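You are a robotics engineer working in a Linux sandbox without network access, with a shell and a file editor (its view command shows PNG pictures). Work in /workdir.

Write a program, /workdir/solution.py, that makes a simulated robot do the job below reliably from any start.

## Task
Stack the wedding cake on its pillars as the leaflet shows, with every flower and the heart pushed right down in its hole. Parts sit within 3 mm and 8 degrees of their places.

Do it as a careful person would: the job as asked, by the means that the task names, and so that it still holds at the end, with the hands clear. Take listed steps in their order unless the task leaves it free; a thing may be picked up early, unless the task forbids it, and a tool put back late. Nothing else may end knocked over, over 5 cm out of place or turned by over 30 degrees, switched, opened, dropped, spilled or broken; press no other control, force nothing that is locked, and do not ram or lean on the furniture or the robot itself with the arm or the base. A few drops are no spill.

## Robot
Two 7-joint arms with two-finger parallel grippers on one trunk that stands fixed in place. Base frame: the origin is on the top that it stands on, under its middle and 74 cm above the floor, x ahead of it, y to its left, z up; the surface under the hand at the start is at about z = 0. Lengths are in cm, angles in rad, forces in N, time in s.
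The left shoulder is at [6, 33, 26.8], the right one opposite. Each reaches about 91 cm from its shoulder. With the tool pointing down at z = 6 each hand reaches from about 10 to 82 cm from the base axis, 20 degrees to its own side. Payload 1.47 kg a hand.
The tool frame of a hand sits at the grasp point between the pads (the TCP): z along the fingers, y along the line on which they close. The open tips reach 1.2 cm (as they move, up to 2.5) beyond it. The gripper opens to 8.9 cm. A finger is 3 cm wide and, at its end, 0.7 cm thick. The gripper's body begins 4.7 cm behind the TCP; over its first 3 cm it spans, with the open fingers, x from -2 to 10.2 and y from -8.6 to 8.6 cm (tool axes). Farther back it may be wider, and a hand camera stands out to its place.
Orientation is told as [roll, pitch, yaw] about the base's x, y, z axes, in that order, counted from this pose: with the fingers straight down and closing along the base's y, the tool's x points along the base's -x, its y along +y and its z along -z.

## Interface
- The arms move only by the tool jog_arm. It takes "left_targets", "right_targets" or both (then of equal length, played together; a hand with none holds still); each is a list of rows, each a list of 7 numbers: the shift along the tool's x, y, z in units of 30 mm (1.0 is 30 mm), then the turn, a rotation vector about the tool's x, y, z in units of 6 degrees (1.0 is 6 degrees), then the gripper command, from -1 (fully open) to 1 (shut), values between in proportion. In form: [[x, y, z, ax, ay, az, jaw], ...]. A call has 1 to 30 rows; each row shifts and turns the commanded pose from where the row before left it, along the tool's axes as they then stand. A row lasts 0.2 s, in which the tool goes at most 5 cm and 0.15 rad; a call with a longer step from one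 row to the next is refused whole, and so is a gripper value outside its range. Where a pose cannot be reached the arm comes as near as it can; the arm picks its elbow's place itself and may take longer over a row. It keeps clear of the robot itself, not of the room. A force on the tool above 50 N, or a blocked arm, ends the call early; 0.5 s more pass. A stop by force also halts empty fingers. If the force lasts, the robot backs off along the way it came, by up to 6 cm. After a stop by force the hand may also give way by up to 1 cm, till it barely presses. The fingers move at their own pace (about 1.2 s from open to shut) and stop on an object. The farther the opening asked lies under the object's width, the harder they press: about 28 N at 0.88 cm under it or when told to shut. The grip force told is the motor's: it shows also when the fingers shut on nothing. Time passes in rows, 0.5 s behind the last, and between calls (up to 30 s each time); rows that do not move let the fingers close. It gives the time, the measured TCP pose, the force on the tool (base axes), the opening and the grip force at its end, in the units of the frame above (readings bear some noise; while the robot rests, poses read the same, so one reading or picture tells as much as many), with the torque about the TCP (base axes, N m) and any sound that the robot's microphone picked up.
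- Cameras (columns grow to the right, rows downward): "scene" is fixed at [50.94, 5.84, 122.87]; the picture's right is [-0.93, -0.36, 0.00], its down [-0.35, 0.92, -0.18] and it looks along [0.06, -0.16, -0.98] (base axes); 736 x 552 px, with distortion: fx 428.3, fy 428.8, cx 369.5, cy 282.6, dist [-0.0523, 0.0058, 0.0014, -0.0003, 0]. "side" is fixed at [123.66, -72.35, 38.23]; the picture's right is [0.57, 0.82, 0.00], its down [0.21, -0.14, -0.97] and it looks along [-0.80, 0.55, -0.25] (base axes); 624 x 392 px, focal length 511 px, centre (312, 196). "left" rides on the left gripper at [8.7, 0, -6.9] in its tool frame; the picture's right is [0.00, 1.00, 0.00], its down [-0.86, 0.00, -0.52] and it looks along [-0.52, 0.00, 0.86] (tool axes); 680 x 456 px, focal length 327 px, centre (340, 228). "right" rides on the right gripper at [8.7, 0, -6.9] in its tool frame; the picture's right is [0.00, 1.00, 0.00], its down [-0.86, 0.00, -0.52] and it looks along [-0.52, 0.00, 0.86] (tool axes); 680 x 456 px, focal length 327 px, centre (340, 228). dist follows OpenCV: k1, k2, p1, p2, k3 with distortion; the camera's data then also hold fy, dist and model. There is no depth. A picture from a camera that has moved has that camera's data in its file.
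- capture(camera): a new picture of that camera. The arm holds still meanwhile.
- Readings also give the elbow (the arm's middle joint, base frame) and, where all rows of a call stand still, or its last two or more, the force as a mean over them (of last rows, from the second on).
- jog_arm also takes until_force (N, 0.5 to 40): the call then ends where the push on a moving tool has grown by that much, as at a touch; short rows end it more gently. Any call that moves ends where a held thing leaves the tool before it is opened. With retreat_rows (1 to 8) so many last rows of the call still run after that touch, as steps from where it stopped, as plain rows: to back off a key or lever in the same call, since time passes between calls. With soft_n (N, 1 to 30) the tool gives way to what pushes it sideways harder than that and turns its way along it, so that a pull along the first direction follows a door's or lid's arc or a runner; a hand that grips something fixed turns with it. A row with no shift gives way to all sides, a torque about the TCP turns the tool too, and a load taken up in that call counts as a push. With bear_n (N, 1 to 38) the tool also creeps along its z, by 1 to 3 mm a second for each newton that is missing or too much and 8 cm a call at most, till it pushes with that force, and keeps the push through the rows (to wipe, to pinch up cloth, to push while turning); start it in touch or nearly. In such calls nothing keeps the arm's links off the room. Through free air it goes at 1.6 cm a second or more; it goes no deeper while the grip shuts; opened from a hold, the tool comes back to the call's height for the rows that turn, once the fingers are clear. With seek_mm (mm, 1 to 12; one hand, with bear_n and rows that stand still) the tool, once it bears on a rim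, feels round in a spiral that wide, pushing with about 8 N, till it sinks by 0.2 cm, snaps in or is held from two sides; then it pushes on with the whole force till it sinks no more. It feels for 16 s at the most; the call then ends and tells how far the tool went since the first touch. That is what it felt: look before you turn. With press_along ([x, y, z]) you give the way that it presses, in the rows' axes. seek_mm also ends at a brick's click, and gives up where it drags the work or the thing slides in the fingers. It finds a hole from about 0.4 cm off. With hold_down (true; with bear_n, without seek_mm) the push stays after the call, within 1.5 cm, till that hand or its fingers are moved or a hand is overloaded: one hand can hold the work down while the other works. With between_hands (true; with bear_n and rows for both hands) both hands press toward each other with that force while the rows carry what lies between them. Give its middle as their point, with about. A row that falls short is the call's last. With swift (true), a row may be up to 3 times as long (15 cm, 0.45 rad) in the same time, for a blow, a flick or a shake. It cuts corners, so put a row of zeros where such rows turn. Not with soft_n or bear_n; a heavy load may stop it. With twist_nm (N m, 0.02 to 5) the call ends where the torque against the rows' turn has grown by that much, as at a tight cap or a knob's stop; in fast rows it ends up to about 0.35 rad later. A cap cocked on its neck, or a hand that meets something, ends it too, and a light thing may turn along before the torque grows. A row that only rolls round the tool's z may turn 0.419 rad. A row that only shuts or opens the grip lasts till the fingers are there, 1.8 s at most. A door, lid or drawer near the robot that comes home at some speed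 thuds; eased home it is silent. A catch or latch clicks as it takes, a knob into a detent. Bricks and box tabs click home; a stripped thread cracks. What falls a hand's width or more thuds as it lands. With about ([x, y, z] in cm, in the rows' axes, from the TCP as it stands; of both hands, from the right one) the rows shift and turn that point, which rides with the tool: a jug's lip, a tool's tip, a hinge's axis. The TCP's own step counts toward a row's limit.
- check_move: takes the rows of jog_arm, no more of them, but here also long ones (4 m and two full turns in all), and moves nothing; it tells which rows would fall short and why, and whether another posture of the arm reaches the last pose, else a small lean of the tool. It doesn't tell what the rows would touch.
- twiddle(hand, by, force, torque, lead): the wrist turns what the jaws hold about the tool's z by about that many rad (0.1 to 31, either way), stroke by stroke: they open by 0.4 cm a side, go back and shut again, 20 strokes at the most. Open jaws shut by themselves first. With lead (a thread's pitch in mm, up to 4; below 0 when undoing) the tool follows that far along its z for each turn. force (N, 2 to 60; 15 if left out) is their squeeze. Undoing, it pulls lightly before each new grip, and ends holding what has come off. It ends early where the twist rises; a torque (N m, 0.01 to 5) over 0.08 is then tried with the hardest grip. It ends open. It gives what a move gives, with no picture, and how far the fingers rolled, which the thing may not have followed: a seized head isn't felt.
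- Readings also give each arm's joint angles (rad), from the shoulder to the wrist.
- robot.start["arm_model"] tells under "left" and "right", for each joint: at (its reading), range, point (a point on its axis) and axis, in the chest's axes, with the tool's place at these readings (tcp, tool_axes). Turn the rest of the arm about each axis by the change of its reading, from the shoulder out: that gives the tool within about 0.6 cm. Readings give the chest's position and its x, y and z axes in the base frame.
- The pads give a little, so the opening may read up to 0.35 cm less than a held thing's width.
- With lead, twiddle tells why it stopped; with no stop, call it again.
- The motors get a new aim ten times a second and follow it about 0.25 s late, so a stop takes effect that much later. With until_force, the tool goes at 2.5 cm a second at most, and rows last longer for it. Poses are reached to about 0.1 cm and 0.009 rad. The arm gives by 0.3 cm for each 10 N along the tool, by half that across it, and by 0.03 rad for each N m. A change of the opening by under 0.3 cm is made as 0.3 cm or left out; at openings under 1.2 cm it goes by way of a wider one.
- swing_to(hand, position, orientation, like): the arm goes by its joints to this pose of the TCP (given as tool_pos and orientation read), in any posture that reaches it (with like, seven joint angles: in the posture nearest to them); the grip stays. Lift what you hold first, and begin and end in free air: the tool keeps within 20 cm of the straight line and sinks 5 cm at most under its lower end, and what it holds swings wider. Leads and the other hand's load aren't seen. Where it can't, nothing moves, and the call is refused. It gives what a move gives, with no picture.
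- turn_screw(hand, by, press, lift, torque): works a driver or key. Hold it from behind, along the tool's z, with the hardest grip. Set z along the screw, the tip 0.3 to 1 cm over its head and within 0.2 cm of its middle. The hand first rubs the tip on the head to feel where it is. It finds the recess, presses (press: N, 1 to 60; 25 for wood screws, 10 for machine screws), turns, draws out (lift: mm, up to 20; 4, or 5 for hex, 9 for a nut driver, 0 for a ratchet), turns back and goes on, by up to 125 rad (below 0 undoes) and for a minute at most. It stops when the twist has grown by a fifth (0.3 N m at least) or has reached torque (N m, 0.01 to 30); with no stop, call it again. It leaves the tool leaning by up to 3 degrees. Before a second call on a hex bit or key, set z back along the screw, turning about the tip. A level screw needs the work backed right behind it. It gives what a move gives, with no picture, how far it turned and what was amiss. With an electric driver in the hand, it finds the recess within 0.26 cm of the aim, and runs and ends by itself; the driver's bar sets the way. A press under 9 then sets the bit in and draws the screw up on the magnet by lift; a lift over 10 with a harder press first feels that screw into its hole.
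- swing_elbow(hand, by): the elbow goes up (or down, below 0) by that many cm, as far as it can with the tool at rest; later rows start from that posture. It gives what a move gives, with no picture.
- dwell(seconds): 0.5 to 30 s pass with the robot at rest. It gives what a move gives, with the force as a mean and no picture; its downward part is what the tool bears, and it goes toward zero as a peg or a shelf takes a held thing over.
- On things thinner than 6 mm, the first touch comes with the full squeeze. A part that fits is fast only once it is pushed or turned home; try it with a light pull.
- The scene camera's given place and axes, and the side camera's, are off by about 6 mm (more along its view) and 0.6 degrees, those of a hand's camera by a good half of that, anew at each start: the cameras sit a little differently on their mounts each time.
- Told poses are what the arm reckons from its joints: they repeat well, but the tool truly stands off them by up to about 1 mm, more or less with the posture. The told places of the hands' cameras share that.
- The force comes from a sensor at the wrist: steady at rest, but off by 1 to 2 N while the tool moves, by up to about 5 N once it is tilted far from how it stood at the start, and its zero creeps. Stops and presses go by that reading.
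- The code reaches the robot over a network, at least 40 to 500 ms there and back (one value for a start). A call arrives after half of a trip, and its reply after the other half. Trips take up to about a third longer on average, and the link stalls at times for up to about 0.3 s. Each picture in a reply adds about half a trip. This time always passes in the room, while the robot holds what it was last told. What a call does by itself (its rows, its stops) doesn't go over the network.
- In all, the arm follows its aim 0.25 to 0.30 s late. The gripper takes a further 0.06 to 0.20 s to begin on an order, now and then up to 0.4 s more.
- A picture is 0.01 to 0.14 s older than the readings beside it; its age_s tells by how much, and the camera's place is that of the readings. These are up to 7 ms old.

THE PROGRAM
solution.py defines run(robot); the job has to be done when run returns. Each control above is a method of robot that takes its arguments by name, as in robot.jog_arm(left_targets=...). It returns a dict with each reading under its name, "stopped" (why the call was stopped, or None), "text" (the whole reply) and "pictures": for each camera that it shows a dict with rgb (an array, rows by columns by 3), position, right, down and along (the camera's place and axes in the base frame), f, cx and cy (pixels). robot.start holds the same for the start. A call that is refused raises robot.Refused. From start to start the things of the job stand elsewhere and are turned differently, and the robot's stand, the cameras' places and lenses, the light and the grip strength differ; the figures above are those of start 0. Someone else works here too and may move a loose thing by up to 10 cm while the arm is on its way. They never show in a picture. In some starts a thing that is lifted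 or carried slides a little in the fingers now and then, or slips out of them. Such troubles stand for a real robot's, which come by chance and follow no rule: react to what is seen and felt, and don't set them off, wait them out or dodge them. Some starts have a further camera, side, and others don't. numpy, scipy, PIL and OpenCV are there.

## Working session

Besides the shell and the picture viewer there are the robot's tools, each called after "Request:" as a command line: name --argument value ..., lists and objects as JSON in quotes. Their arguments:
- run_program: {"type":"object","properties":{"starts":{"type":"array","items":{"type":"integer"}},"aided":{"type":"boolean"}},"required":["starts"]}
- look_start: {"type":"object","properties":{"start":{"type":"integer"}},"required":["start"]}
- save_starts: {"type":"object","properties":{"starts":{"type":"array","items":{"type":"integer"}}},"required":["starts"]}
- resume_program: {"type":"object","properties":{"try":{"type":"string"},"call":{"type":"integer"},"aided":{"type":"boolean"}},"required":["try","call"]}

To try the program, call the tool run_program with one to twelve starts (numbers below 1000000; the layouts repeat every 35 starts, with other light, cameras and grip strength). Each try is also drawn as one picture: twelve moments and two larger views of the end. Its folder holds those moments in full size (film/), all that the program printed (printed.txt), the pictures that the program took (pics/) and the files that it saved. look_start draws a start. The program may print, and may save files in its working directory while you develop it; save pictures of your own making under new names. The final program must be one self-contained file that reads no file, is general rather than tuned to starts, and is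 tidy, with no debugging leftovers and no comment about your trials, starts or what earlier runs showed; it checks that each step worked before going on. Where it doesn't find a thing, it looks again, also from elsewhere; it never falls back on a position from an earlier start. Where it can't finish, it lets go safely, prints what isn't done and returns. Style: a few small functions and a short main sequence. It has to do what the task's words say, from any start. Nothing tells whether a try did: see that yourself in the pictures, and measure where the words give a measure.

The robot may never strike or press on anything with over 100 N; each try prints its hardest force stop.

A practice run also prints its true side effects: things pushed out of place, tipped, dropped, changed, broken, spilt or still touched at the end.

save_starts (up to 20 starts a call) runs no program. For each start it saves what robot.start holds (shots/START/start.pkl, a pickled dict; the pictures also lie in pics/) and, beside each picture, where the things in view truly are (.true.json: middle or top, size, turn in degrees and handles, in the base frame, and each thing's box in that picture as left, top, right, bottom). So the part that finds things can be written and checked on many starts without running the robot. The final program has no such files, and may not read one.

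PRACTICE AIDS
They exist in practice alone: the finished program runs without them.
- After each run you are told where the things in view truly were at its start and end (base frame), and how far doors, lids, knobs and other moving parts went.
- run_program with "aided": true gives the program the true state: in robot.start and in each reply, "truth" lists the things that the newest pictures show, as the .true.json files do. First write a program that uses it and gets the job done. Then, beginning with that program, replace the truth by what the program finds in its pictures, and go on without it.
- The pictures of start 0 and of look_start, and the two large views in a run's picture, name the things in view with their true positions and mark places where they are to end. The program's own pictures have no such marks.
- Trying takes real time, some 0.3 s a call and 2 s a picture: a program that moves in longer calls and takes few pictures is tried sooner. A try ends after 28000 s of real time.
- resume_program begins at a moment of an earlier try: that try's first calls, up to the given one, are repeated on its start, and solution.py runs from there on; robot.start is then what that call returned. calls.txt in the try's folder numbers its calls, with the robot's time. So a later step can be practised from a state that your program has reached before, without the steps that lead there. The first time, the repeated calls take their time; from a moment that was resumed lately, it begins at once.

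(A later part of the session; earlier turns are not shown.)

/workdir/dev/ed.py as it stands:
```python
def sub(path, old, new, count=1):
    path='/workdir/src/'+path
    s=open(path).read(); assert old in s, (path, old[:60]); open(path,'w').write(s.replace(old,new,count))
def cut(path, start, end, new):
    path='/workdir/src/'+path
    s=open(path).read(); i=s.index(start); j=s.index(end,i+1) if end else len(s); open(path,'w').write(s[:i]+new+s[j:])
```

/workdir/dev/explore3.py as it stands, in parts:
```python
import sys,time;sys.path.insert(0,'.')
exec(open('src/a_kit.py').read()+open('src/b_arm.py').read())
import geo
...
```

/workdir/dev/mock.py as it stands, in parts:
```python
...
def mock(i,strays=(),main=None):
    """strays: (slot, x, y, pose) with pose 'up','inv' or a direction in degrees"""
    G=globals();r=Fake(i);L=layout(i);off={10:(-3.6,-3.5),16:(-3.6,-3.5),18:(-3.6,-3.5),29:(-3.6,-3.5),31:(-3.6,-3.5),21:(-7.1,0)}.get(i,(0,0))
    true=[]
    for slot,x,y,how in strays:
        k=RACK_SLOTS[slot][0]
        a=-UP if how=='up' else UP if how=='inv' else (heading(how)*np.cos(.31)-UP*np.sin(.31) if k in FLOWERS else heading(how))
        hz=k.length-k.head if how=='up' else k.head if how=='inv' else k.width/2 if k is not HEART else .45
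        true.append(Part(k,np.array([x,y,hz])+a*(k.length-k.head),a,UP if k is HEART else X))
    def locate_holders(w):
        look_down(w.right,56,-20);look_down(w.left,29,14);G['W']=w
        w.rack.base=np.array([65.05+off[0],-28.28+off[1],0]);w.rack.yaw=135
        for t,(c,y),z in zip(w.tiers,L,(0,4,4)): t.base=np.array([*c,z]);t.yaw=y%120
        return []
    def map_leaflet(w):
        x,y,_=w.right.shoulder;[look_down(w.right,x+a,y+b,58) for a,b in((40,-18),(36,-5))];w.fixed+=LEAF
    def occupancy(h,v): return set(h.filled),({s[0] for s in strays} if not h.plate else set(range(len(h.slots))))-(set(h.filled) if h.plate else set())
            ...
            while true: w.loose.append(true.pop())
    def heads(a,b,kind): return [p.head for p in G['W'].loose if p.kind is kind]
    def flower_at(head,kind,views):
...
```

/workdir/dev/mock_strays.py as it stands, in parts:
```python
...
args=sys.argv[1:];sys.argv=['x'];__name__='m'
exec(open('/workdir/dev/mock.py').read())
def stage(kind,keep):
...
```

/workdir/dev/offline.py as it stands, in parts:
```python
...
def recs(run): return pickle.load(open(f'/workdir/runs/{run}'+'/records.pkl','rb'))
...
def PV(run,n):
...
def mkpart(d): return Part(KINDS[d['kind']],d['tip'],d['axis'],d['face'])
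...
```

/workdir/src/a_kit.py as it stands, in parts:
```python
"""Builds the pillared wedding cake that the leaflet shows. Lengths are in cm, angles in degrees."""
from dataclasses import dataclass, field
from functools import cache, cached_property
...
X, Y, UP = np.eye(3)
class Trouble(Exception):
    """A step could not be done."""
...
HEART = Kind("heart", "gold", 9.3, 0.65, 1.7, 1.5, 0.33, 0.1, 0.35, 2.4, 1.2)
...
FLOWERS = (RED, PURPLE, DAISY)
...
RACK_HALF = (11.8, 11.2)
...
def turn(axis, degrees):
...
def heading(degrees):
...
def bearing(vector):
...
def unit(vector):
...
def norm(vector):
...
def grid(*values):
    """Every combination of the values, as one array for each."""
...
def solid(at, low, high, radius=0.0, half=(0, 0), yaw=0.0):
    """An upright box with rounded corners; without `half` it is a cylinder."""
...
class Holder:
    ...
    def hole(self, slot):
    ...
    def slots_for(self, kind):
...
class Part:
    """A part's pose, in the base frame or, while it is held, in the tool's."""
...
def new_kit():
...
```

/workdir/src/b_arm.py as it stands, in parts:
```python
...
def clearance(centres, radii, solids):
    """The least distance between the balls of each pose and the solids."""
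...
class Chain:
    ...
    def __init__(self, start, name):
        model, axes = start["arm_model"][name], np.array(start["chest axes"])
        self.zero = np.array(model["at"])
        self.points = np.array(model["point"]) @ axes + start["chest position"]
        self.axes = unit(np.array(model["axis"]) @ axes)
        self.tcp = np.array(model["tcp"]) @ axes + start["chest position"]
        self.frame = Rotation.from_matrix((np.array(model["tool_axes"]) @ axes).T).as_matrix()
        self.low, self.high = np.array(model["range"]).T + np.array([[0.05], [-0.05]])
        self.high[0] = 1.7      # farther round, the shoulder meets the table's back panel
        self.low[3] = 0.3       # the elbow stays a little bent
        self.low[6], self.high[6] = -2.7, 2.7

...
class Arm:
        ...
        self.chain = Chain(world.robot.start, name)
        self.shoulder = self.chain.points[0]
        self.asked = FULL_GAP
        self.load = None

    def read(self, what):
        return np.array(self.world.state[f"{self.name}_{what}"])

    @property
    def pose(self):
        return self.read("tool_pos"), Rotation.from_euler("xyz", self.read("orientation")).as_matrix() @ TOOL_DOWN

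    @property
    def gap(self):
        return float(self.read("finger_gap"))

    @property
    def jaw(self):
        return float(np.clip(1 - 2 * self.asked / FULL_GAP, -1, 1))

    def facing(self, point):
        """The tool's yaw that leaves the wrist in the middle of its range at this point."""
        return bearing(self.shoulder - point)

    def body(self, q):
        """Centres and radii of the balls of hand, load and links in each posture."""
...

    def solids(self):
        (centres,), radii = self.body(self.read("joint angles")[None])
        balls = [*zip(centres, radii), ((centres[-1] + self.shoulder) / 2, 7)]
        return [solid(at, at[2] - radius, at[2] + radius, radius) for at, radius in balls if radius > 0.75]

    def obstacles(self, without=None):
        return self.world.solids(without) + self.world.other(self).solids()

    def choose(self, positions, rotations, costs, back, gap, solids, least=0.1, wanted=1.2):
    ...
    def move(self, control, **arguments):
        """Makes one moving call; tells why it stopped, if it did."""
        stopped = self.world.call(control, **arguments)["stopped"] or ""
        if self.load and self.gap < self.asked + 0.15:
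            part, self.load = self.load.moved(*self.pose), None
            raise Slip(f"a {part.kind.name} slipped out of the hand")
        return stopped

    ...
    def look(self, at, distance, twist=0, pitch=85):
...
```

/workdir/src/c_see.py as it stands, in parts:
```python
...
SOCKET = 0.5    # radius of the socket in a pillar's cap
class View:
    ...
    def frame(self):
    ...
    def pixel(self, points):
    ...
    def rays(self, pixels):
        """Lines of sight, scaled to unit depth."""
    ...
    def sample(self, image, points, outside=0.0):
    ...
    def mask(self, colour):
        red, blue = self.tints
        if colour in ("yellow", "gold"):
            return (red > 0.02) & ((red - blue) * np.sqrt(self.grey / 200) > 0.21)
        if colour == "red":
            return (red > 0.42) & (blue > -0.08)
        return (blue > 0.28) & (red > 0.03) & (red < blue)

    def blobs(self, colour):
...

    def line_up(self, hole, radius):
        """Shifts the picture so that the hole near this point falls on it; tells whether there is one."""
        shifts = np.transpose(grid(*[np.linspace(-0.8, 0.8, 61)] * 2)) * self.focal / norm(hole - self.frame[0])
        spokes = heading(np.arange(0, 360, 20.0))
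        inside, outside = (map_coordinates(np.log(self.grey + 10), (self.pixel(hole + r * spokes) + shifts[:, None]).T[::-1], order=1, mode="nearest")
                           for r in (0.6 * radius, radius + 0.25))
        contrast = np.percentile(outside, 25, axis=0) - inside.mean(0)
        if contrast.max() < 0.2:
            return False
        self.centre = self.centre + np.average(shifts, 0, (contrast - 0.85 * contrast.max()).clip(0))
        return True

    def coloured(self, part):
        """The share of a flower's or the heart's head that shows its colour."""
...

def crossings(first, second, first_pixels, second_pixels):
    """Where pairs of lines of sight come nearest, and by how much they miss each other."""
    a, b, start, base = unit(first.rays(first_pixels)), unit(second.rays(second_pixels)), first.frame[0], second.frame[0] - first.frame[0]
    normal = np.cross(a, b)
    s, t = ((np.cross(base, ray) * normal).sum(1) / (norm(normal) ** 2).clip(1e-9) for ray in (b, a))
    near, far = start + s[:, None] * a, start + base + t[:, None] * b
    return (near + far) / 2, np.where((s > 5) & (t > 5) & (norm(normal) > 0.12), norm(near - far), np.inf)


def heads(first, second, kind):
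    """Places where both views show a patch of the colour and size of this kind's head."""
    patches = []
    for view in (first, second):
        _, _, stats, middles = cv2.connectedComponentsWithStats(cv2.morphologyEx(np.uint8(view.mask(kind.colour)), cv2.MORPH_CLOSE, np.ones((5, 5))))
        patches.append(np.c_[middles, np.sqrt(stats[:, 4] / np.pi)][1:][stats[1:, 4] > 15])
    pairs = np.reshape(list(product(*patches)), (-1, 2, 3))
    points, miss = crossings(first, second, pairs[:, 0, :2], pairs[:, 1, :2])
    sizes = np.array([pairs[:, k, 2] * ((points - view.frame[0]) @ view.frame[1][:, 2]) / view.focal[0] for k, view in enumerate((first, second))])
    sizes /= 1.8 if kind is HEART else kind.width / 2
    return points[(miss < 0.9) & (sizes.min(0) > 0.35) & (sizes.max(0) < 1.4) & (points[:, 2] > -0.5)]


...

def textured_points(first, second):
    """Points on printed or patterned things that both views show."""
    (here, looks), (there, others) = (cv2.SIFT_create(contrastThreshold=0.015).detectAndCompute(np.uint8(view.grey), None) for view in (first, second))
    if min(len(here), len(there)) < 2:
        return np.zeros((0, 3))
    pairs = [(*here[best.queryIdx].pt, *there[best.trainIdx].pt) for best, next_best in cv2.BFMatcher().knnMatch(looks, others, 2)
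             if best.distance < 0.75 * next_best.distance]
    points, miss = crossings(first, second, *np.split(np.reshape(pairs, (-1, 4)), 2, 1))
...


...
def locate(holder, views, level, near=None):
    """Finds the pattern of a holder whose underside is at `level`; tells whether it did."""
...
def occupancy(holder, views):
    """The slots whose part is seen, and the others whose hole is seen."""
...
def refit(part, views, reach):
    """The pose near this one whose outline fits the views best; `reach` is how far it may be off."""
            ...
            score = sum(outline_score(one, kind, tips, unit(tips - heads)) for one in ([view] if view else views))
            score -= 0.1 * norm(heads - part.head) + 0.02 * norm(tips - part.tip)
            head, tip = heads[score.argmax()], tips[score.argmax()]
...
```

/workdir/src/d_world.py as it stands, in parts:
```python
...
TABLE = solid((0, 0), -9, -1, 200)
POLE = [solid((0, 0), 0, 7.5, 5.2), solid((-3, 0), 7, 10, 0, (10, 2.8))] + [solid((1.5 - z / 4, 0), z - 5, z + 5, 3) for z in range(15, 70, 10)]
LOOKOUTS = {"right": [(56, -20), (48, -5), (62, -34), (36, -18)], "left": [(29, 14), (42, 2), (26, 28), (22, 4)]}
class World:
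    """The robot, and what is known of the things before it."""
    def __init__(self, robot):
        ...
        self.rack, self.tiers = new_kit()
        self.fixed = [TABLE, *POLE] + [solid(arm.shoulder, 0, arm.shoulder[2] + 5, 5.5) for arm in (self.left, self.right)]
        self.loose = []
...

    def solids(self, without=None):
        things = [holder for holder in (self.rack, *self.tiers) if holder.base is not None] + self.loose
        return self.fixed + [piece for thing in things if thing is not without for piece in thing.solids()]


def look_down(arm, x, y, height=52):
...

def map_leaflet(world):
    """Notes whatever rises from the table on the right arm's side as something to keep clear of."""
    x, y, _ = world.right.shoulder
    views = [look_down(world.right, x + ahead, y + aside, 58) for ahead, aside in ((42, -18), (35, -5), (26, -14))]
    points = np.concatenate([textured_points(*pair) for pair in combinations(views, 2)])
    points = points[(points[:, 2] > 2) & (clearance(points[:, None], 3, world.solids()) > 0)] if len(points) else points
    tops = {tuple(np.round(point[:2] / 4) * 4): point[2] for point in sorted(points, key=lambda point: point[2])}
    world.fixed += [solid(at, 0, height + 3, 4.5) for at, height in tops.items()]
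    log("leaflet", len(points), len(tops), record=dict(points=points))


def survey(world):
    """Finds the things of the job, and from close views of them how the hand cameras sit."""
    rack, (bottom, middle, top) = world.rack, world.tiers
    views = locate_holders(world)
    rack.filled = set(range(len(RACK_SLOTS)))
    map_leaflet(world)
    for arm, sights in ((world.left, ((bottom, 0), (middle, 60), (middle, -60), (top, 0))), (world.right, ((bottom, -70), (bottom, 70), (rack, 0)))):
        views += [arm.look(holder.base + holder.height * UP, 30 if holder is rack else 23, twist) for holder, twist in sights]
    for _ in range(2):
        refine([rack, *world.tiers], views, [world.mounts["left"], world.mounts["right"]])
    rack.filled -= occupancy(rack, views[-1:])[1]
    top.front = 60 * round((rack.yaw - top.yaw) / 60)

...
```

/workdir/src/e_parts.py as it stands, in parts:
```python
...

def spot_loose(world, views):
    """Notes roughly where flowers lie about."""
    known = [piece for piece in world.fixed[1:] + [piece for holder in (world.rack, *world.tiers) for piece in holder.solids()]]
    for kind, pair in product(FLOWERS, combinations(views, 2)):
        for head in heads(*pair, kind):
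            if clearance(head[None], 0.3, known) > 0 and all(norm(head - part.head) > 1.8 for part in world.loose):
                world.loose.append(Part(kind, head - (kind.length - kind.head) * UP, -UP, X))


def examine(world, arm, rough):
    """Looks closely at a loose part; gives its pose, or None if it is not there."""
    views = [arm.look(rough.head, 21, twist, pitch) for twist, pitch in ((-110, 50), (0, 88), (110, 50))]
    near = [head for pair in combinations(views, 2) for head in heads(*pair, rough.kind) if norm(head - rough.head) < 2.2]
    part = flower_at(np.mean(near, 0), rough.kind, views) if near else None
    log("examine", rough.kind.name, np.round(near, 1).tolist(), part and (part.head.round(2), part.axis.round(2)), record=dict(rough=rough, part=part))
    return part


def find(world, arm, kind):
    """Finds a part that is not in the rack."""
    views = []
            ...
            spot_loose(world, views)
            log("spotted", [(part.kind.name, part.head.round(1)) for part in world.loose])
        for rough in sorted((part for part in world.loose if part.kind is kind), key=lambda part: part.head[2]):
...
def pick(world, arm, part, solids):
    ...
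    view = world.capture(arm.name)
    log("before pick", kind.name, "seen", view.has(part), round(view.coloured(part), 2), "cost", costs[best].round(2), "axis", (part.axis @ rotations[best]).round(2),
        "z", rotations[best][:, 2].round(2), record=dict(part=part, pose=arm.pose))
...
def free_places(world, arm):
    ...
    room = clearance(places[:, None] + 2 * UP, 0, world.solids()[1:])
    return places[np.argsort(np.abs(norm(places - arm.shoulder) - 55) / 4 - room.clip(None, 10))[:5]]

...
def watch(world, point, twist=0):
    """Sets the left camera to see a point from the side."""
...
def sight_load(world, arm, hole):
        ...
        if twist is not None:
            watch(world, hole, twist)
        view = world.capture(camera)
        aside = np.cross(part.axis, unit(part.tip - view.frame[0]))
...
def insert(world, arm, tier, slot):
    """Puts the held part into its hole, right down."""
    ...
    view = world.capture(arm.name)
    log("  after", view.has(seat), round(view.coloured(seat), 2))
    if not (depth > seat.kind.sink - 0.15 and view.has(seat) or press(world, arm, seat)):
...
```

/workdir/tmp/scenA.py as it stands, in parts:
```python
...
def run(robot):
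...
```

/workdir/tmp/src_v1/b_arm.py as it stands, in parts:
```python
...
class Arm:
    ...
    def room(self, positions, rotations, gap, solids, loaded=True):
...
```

View /workdir/tmp/m.png

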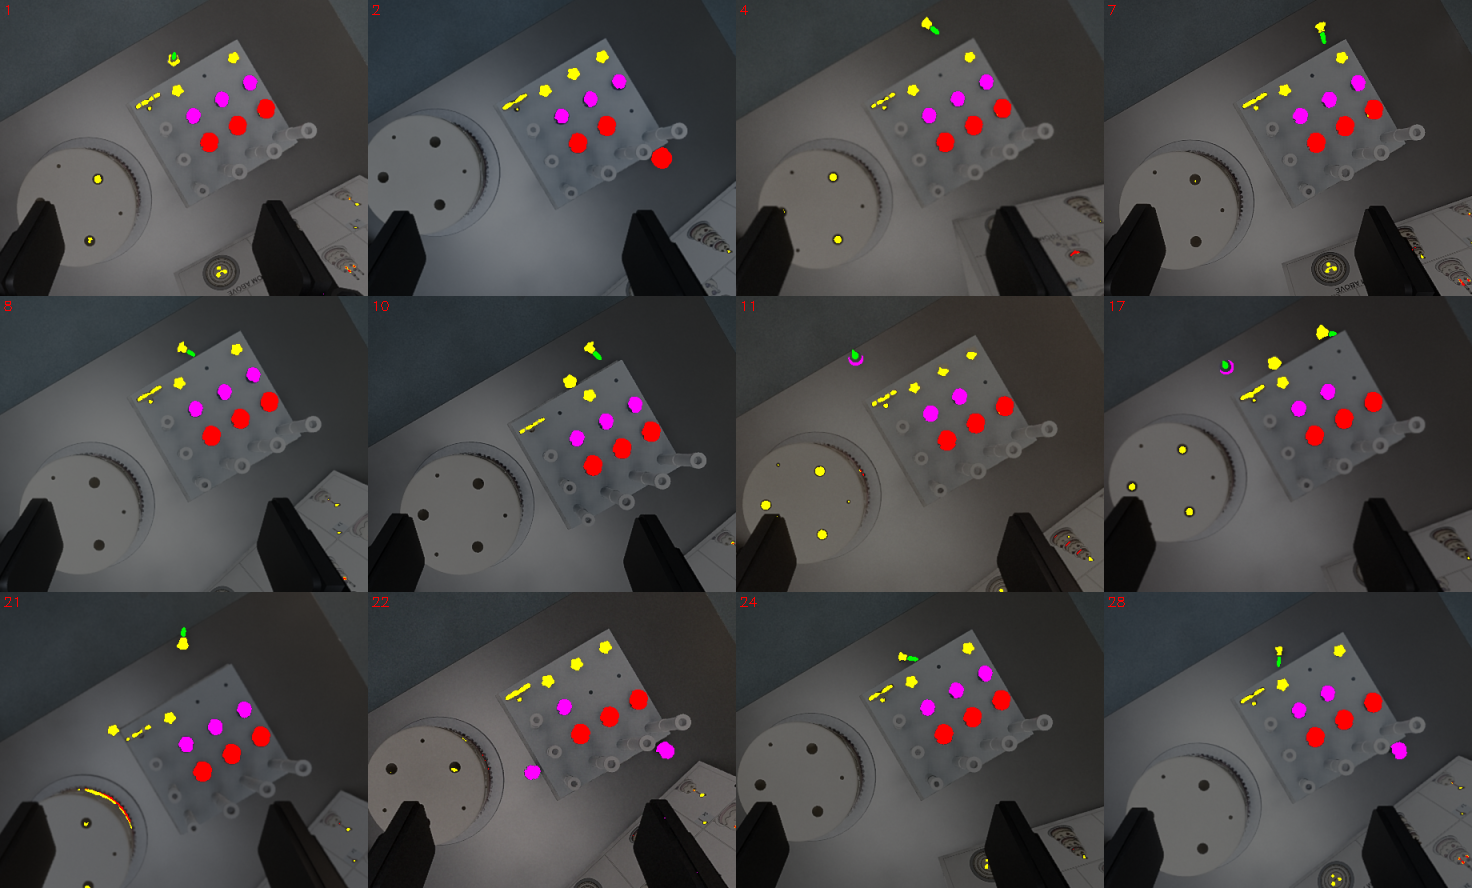

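```bash
cd /workdir && python3 - <<'EOF'
import sys;sys.path.insert(0,'dev')
from ed import *
sub('c_see.py',"""            return (red > 0.42) & (blue > -0.08)
        return (blue > 0.28) & (red > 0.03) & (red < blue)
""","""            return (red > 0.33) & (blue > -0.08) & (red > blue)
        return (blue > 0.14) & (red > 0.03) & (red < blue)

    def bloom(self, colour):
        \"\"\"Petals of this colour, and calyxes and stems.\"\"\"
        return np.uint8(self.mask(colour) | (self.greenness > 0.1))
""")
cut('c_see.py','    def line_up(self','def crossings','''    def darkness(self, point, radius, reach):
        """Shifts in pixels round a point, and for each how much darker a level disc there is than its rim."""
        shifts = np.transpose(grid(*[np.linspace(-reach, reach, 61)] * 2)) * self.focal / norm(point - self.frame[0])
        spokes = heading(np.arange(0, 360, 20.0))
        inside, outside = (map_coordinates(np.log(self.grey + 10), (self.pixel(point + r * spokes) + shifts[:, None]).T[::-1], order=1, mode="nearest")
                           for r in (0.6 * radius, radius + 0.25))
        return shifts, np.percentile(outside, 25, axis=0) - inside.mean(0)

    def line_up(self, hole, radius):
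        """Shifts the picture so that the hole near this point falls on it; tells whether there is one."""
        shifts, contrast = self.darkness(hole, radius, 0.8)
        if contrast.max() < 0.12:
            return False
        self.centre = self.centre + np.average(shifts, 0, (contrast - 0.85 * contrast.max()).clip(0))
        return True

    def has(self, part):
        """Whether the part is seen to be at this pose: a pillar by its socket, others by their colour."""
        if part.kind.colour == "white":
            return self.darkness(part.along(0), SOCKET, 0.4)[1].max() > 0.15
        spokes = turn(unit(part.head - self.frame[0]), np.arange(0, 360, 30.0)) @ self.frame[1][:, 0]
        points = part.head + np.multiply.outer([0.2, 0.45, 0.7], spokes) * part.kind.width / 2
        return self.sample(np.float32(self.bloom(part.kind.colour)), points).mean() > 0.3

    def patches(self, colour, known):
        """Middles and radii, in pixels, of the heads of a colour that are not those of the known parts."""
        _, labels = cv2.connectedComponents(cv2.morphologyEx(self.bloom(colour), cv2.MORPH_CLOSE, np.ones((5, 5))))
        labels *= self.mask(colour)
        hulls = [cv2.moments(cv2.convexHull(cv2.findNonZero(np.uint8(labels == label)))) for label in np.flatnonzero(np.bincount(labels.ravel()) > 12) if label]
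        found = np.reshape([[hull["m10"] / hull["m00"], hull["m01"] / hull["m00"], np.sqrt(hull["m00"] / np.pi)] for hull in hulls if hull["m00"]], (-1, 3))
        for part in known:
            found = found[norm(np.cross(unit(self.rays(found[:, :2])), part.head - self.frame[0])) > (2.3 if part.kind is HEART else 1.0)]
        return found


''')
cut('c_see.py','def heads(','def textured_points','''def heads(first, second, kind, known=()):
    """Places where both views show a patch of the colour and size of this kind's head."""
    pairs = np.reshape(list(product(first.patches(kind.colour, known), second.patches(kind.colour, known))), (-1, 2, 3))
    points, miss = crossings(first, second, pairs[:, 0, :2], pairs[:, 1, :2])
    sizes = np.array([pairs[:, k, 2] * ((points - view.frame[0]) @ view.frame[1][:, 2]) / view.focal[0] for k, view in enumerate((first, second))])
    sizes /= 1.8 if kind is HEART else kind.width / 2
    return points[(miss < 0.9) & (sizes.min(0) > 0.4) & (sizes.max(0) < 1.4) & (points[:, 2] > -1)]


def flower_at(head, kind, views):
    """The pose of the flower whose head is about here. One that shows no stem can only be standing on it."""
    rise, stem = np.linspace(-1, 1, 1500), kind.length - kind.head
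    axes = heading(137.5 * np.arange(len(rise))) * np.sqrt(1 - rise ** 2)[:, None] + np.outer(rise, UP)
    stems = head + axes[:, None] * np.linspace(kind.head + 0.8, stem, 8)[:, None]
    green = sum(np.sqrt(view.sample(cv2.dilate(view.greenness, np.ones((3, 3))), stems).mean(1)) for view in views) * (stems[:, -1, 2] > -0.5)
    best = green.argmax()
    log("  stem", kind.name, head.round(2), axes[best].round(2), green[best].round(2))
    if abs(head[2] - stem) < 0.6 and (green[best] < 1 or axes[best, 2] < -0.9):
        return Part(kind, head * [1, 1, 0], -UP, X)
    if green[best] < 0.7:
        return None
    part = refit(Part(kind, stems[best, -1], axes[best], X), views, 0.8)
    if part.axis[2] > 0.97:
        return Part(kind, np.array([*part.along(2.5)[:2], part.tip[2]]), UP, X)
    return part


''')
sub('c_see.py',"score -= 0.1 * norm(heads - part.head) +","score -= (0.1 if kind in FLOWERS else 0.6) * norm(heads - part.head) +")
sub('a_kit.py','''    def solids(self):
        low = self.base[2]
        if self.plate:
            body = [solid(self.base, low, low + self.height, self.radius), solid(self.base, low, low + 1, self.plate)]
        else:
            body = [solid(self.base, 0, self.height, 0, RACK_HALF, self.yaw), solid(self.base, 0, 0.6, 0.7, RACK_HALF, self.yaw)]
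        return body + [piece for slot in self.filled for piece in self.part(slot).solids()]
''','''    def body(self):
        low = self.base[2]
        if self.plate:
            return [solid(self.base, low, low + self.height, self.radius), solid(self.base, low, low + 1, self.plate)]
        return [solid(self.base, 0, self.height, 0, RACK_HALF, self.yaw), solid(self.base, 0, 0.6, 0.7, RACK_HALF, self.yaw)]

    def solids(self):
        return self.body() + [piece for slot in self.filled for piece in self.part(slot).solids()]
''')
sub('d_world.py','POLE = [','BACK_PANEL = solid((-36, -36), 0, 70, 0, (6.5, 90), 45)\nPOLE = [')
sub('d_world.py','[TABLE, *POLE]','[TABLE, BACK_PANEL, *POLE]')
sub('d_world.py','''    def solids(self, without=None):
        things = [holder for holder in (self.rack, *self.tiers) if holder.base is not None] + self.loose
        return self.fixed + [piece for thing in things if thing is not without for piece in thing.solids()]
''','''    @property
    def holders(self):
        return [holder for holder in (self.rack, *self.tiers) if holder.base is not None]

    def parts_in_holes(self):
        return [holder.part(slot) for holder in self.holders for slot in holder.filled]

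    def solids(self, without=None):
        return self.fixed + [piece for thing in self.holders + self.loose if thing is not without for piece in thing.solids()]
''')
cut('d_world.py','def map_leaflet','def survey','''def map_leaflet(world):
    """Finds the slanted leaflet by its print, and notes it as something to keep clear of."""
    views, points = [], np.zeros((0, 3))
    for count, (ahead, aside) in enumerate(((48, -12), (41, -4), (33, 3), (50, 0), (42, -18), (30, -8))):
        views.append(look_down(world.right, *world.right.shoulder[:2] + (ahead, aside), 58))
        points = np.concatenate([points] + [textured_points(view, views[-1]) for view in views[:-1]])
        points = points[(points[:, 2] > 5) & (clearance(points[:, None], 3, world.solids()) > 0)]
        if count >= 2 and len(points) >= 40:
            break
    if len(points) < 10:
        raise Trouble("the leaflet is not in sight")
    flat = np.c_[points[:, :2], np.ones(len(points))]
    fit = least_squares(lambda plane: flat @ plane - points[:, 2], np.linalg.lstsq(flat, points[:, 2])[0], loss="cauchy")
    points, slope, back = points[np.abs(fit.fun) < 2.5], norm(fit.x[:2]), unit(np.array([*fit.x[:2], 0]))
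    along = np.cross(UP, back)
    ends, top = np.array([(points @ along).min(), (points @ along).max()]), points[:, 2].max() + 2.5
    for height in np.arange(0, top, 3):
        middle = ends.mean() * along + ((height - fit.x[2]) / slope + 5) * back
        world.fixed.append(solid(middle, 0, min(height + 3, top), 1, (4.5, np.ptp(ends) / 2 + 2.5), bearing(back)))
    log("leaflet", len(views), len(points), "slope", slope.round(2), "width", np.ptp(ends).round(1), "top", top.round(1), bearing(back).round(), record=dict(points=points))


''')
cut('e_parts.py','def spot_loose','def find','''def spot_loose(world, views):
    """Notes roughly where flowers lie about, on the table or on top of something."""
    supports, known = [TABLE] + [piece for holder in world.holders for piece in holder.body()], world.parts_in_holes()
    for kind, earlier in product(FLOWERS, views[:-1]):
        for head in heads(earlier, views[-1], kind, known):
            resting = 0.6 < clearance(head[None] + 0.8 * UP, 0, supports) < 6.5
            if resting and clearance(head[None], 0, world.fixed[1:]) > 0 and all(norm(head - part.head) > 1.8 for part in world.loose):
                world.loose.append(Part(kind, head - (kind.length - kind.head) * UP, -UP, X))


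def examine(world, arm, rough):
    """Looks closely at a loose part; gives its pose, or None if it is not there."""
    views = [arm.look(rough.head, 21, twist, pitch) for twist, pitch in ((-110, 50), (0, 88), (110, 50))]
    near = [head for pair in combinations(views, 2) for head in heads(*pair, rough.kind, world.parts_in_holes()) if norm(head - rough.head) < 2.2]
    part = flower_at(np.median(near, 0), rough.kind, views) if near else None
    log("examine", rough.kind.name, np.round(near, 1).tolist(), part and (part.head.round(2), part.axis.round(2)), record=dict(rough=rough, part=part))
    return part


''')
sub('e_parts.py','log("spotted", [(part.kind.name, part.head.round(1)) for part in world.loose])','log("spotted", *[(part.kind.colour, *part.head.round()) for part in world.loose])')
sub('e_parts.py','view.has(part), round(view.coloured(part), 2), "cost"','view.has(part), "cost"')
sub('e_parts.py','log("  after", view.has(seat), round(view.coloured(seat), 2))','log("  after", view.has(seat))')
sub('e_parts.py','np.abs(norm(places - arm.shoulder) - 55) / 4 - room.clip(None, 10)','np.abs(norm(places - arm.shoulder) - 55) / 4 - room.clip(None, 7.5)')
sub('e_parts.py','''            watch(world, hole, twist)
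''','''            with suppress(Trouble):
                watch(world, hole, twist)
''')
sub('a_kit.py','from dataclasses','from contextlib import suppress\nfrom dataclasses')
sub('b_arm.py','self.gap < self.asked + 0.15','self.gap < max(self.asked, 0) + 0.2')
sub('b_arm.py','''        self.high[0] = 1.7      # farther round, the shoulder meets the table's back panel
''','''        self.high[0] = 1.7      # the shoulder stays off the table's back panel
''')
EOF
./build.sh && cat > tmp/t6.py <<'EOF'
exec(open('/workdir/dev/offline.py').read())
def log(*w,**k): pass
class W: pass
for i in (1,2,4,7,8,10,11,17,21,22,24,28):
    fs=sorted(glob.glob(f'/workdir/runs/011_start{i}/pics/0[01]*_right.png'))[1:];vs=list(map(V,fs))
    w=World.__new__(World);w.rack,w.tiers=new_kit();w.loose=[];w.fixed=[TABLE,BACK_PANEL]
    locate(w.rack,vs,0);locate(w.tiers[0],vs,0);w.rack.filled=set(range(16))-occupancy(w.rack,vs[:1])[1]
    for k in (2,3): spot_loose(w,vs[:k])
    out=[]
    for r in w.loose:
        if r.head[0]+r.head[1]<8: continue
        p=flower_at(r.head,r.kind,vs);out.append((r.kind.colour,*(r.head.round(1) if p is None else p.head.round(1)),None if p is None else (round(bearing(p.axis)),round(p.axis[2],2))))
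    print(i,sorted(set(range(16))-w.rack.filled),out)
v=PV('012_start22',29);h=[r for r in recs('012_start22') if r[1][0]=='sight'][0][2]['hole']
print('far hole',v.darkness(h,.35,.8)[1].max(),'no hole',v.darkness(h+[2.5,1,0],.35,.8)[1].max())
for run in('012_start1','012_start4','012_start11','012_start22'):
    for n,w,r in recs(run):
        if w[0]=='before pick':
            p=mkpart(r['part']);v=PV(run,n);print(run[9:],n,p.kind.colour,v.has(p),round(v.darkness(p.along(0),SOCKET,.4)[1].max(),2) if p.kind.colour=='white' else '',end='; ')
EOF
python3 tmp/t6.py
```

```text
1 [14] [('yellow', 76.1, -17.8, -0.6, (0, 1.0))]
2 [7, 12] [('red', 62.0, -43.8, 3.8, (-180, -1.0))]
4 [14] [('yellow', 83.3, -19.1, 1.1, (-120, 0.13))]
7 [14] [('yellow', 84.3, -24.1, 0.2, (-147, -0.07))]
8 [12, 14] [('yellow', 77.0, -18.9, 0.5, (-117, 0.46))]
10 [13, 15] [('yellow', 79.0, -26.2, 1.6, (-122, -0.01)), ('yellow', 71.0, -24.0, 3.6, (-180, -1.0)), ('red', 20.9, 24.1, 0.6, None)]
11 [11] [('purple', 72.0, -7.9, 1.6, (0, 1.0)), ('yellow', 50.2, -8.7, 9.6, None), ('yellow', 40.4, -11.6, 9.6, None), ('yellow', 42.6, -1.3, 9.2, None)]
17 [11, 14, 15] [('yellow', 82.1, -25.0, 0.5, (-116, 0.68)), ('yellow', 73.1, -17.5, 2.7, None), ('purple', 70.9, -8.6, -0.2, (0, 1.0))]
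21 [14, 15] [('yellow', 77.1, -19.1, 0.9, (13, -0.09))]
22 [10, 11] [('purple', 62.5, -44.5, 3.6, (-180, -1.0)), ('purple', 52.3, -21.8, 3.6, (-180, -1.0))]
24 [14] [('yellow', 73.9, -16.8, 1.8, (-103, 0.54))]
28 [11, 14] [('purple', 62.0, -43.6, 3.6, (-180, -1.0)), ('yellow', 75.6, -17.8, 1.4, (-167, 0.15))]
far hole 0.14470339 no hole -0.02025032
1 25 yellow True ; 1 31 yellow True ; 1 47 white True 1.34; 1 51 gold True ; 4 38 yellow True ; 4 45 white True 1.6; 4 49 gold True ; 11 223 white True 1.36; 22 18 purple True ; 22 27 purple True ; 22 37 purple True ; 22 43 purple True ; 22 47 white True 1.52; 22 50 white True 1.48; 
```

```bash
cd /workdir && python3 - <<'EOF'
import sys;sys.path.insert(0,'dev')
from ed import *
sub('c_see.py','''        for part in known:
            found = found[norm(np.cross(unit(self.rays(found[:, :2])), part.head - self.frame[0])) > (2.3 if part.kind is HEART else 1.0)]
''','''        for point, radius in known:
            found = found[norm(np.cross(unit(self.rays(found[:, :2])), point - self.frame[0])) > radius]
''')
sub('c_see.py','of the heads of a colour that are not those of the known parts.','of the heads of a colour, apart from the known round things.')
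sub('d_world.py','''    def parts_in_holes(self):
        return [holder.part(slot) for holder in self.holders for slot in holder.filled]
''','''    def missing(self, kind):
        """How many parts of a kind are in no hole."""
        placed = sum(holder.slots[slot][0] is kind for holder in self.holders for slot in holder.filled)
        return len(self.rack.slots_for(kind)) - placed

    def known(self):
        """The heads and the holes that may be taken for a loose part: middles and radii."""
        return [(holder.part(slot).head, 2.3 if kind is HEART else 1.0) if slot in holder.filled else (holder.hole(slot), kind.hole)
                for holder in self.holders for slot, (kind, _, _) in enumerate(holder.slots)]
''')
sub('e_parts.py','''    supports, known = [TABLE] + [piece for holder in world.holders for piece in holder.body()], world.parts_in_holes()
    for kind, earlier in product(FLOWERS, views[:-1]):
        for head in heads(earlier, views[-1], kind, known):''','''    supports = [TABLE] + [piece for holder in world.holders for piece in holder.body()]
    for kind, earlier in product(filter(world.missing, FLOWERS), views[:-1]):
        for head in heads(earlier, views[-1], kind, world.known()):''')
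sub('e_parts.py','world.parts_in_holes()','world.known()')
s=open('dev/mock.py').read()
s=s.replace("def heads(a,b,kind):","def heads(a,b,kind,known=()):").replace("np.cos(.31)-UP*np.sin(.31)","np.cos(.38)-UP*np.sin(.38)")
s=s.replace("for a,b in((40,-18),(36,-5))]","for a,b in((48,-12),(41,-4),(33,3))]")
open('dev/mock.py','w').write(s)
s=open('dev/mock_strays.py').read()
s=s.replace("cases={","cases={'real':[(4,15,83.15,-19.2,-107),(7,15,84.3,-24.1,-147),(7,15,84,-24.5,-135),(8,15,77,-18.9,-117),(10,15,79.6,-26.2,-122),(17,15,82.1,-25,-116),(21,15,77.1,-19.1,13),(24,15,73.9,-16.8,-103),(28,15,75.6,-17.8,-167),(21,15,57.2,-10.7,'up'),(10,15,71,-24,'up'),(17,15,73.1,-17.5,'up')],\n ")
open('dev/mock_strays.py','w').write(s)
EOF
./build.sh && (python3 dev/mock_strays.py real 2>&1 | cut -c1-400)
```

```text
(4, 15, 83.15, -19.2, -107) sim 53 cpu 4 []  2.78 axis [-0.99  0. -0.1 ] z [ 0.22  0.42 -0.88] | 39s push 3 depth 2.01 of 2.01  2.4
(7, 15, 84.3, -24.1, -147) sim 45 cpu 4 []  1.63 axis [-1.  0.  0.03] z [ 0.28  0.19 -0.94] | 42s push 3 depth 2.9 of 2.4  2.4
(7, 15, 84, -24.5, -135) sim 51 cpu 5 ['short right [47. -6. 39.]']  1.77 axis [-0.99 -0. -0.1 ] z [ 0.32  0.34 -0.88] | 38s push 3 depth 2.04 of 2.04  2.4
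(8, 15, 77, -18.9, -117) sim 44 cpu 4 []  1.53 axis [-0.95 -0.  0.31] z [ 0.01  0.07 -1.  ] | 40s push 3 depth 2.9 of 2.4  2.4
(10, 15, 79.6, -26.2, -122) sim 44 cpu 4 []  1.61 axis [-0.98 -0.  0.17] z [ 0.09  0.18 -0.98] | 41s push 3 depth 2.9 of 2.4  2.4
(17, 15, 82.1, -25, -116) sim 43 cpu 4 []  2.56 axis [-0.98 -0.  0.17] z [ 0.16  0.15 -0.98] | 40s push 3 depth 2.9 of 2.4  2.4
(21, 15, 77.1, -19.1, 13) sim 50 cpu 4 []  1.31 axis [0.41 0. 0.91] z [ 0.68  0.16 -0.72] | 39s push 3 depth 1.7 of 1.7  2.4
(24, 15, 73.9, -16.8, -103) sim 42 cpu 4 []  1.57 axis [-0.95 -0.  0.31] z [-0.  0.07 -1.  ] | 39s push 3 depth 2.9 of 2.4  2.4
(28, 15, 75.6, -17.8, -167) sim 42 cpu 4 []  1.35 axis [-0.95 -0.  0.31] z [ 0.06  0.02 -1.  ] | 39s push 3 depth 2.9 of 2.4  2.4
(21, 15, 57.2, -10.7, 'up') sim 43 cpu 5 []  0.17 axis [0. 0. 1.] z [ 0.  0. -1.] | 40s push 3 depth 2.9 of 2.4  2.4
(10, 15, 71, -24, 'up') sim 135 cpu 12 [] 17s (' no room or reach there') | 36s (' no room or reach there') | 54s (' no room or reach there') | 73s (' no room or reach there') | 92s (' no room or reach there') | 110s (' no room or reach there') | 129s (' no room or reach there') | 135s TROUBLE a daisy could not be set into the top tier
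(17, 15, 73.1, -17.5, 'up') sim 40 cpu 5 []  0.12 axis [0. 0. 1.] z [ 0.  0. -1.] | 37s push 3 depth 2.9 of 2.4  2.4
```

```bash
cd /workdir && python3 dev/show.py 012_start1 2 1.3 52@130:60:530:330 53@130:60:530:330 012_start4/50@130:60:530:330 51@130:60:530:330; python3 - <<'EOF'
exec(open('/workdir/dev/offline.py').read())
for run in ('012_start1','012_start4'):
    for n,w,r in recs(run):
        if w[0]=='truth':
            for t in r:
                if 'heart' in t['name'] or 'topper' in t['name']: print(run,n,t)
EOF
```

```text
(no output)
```

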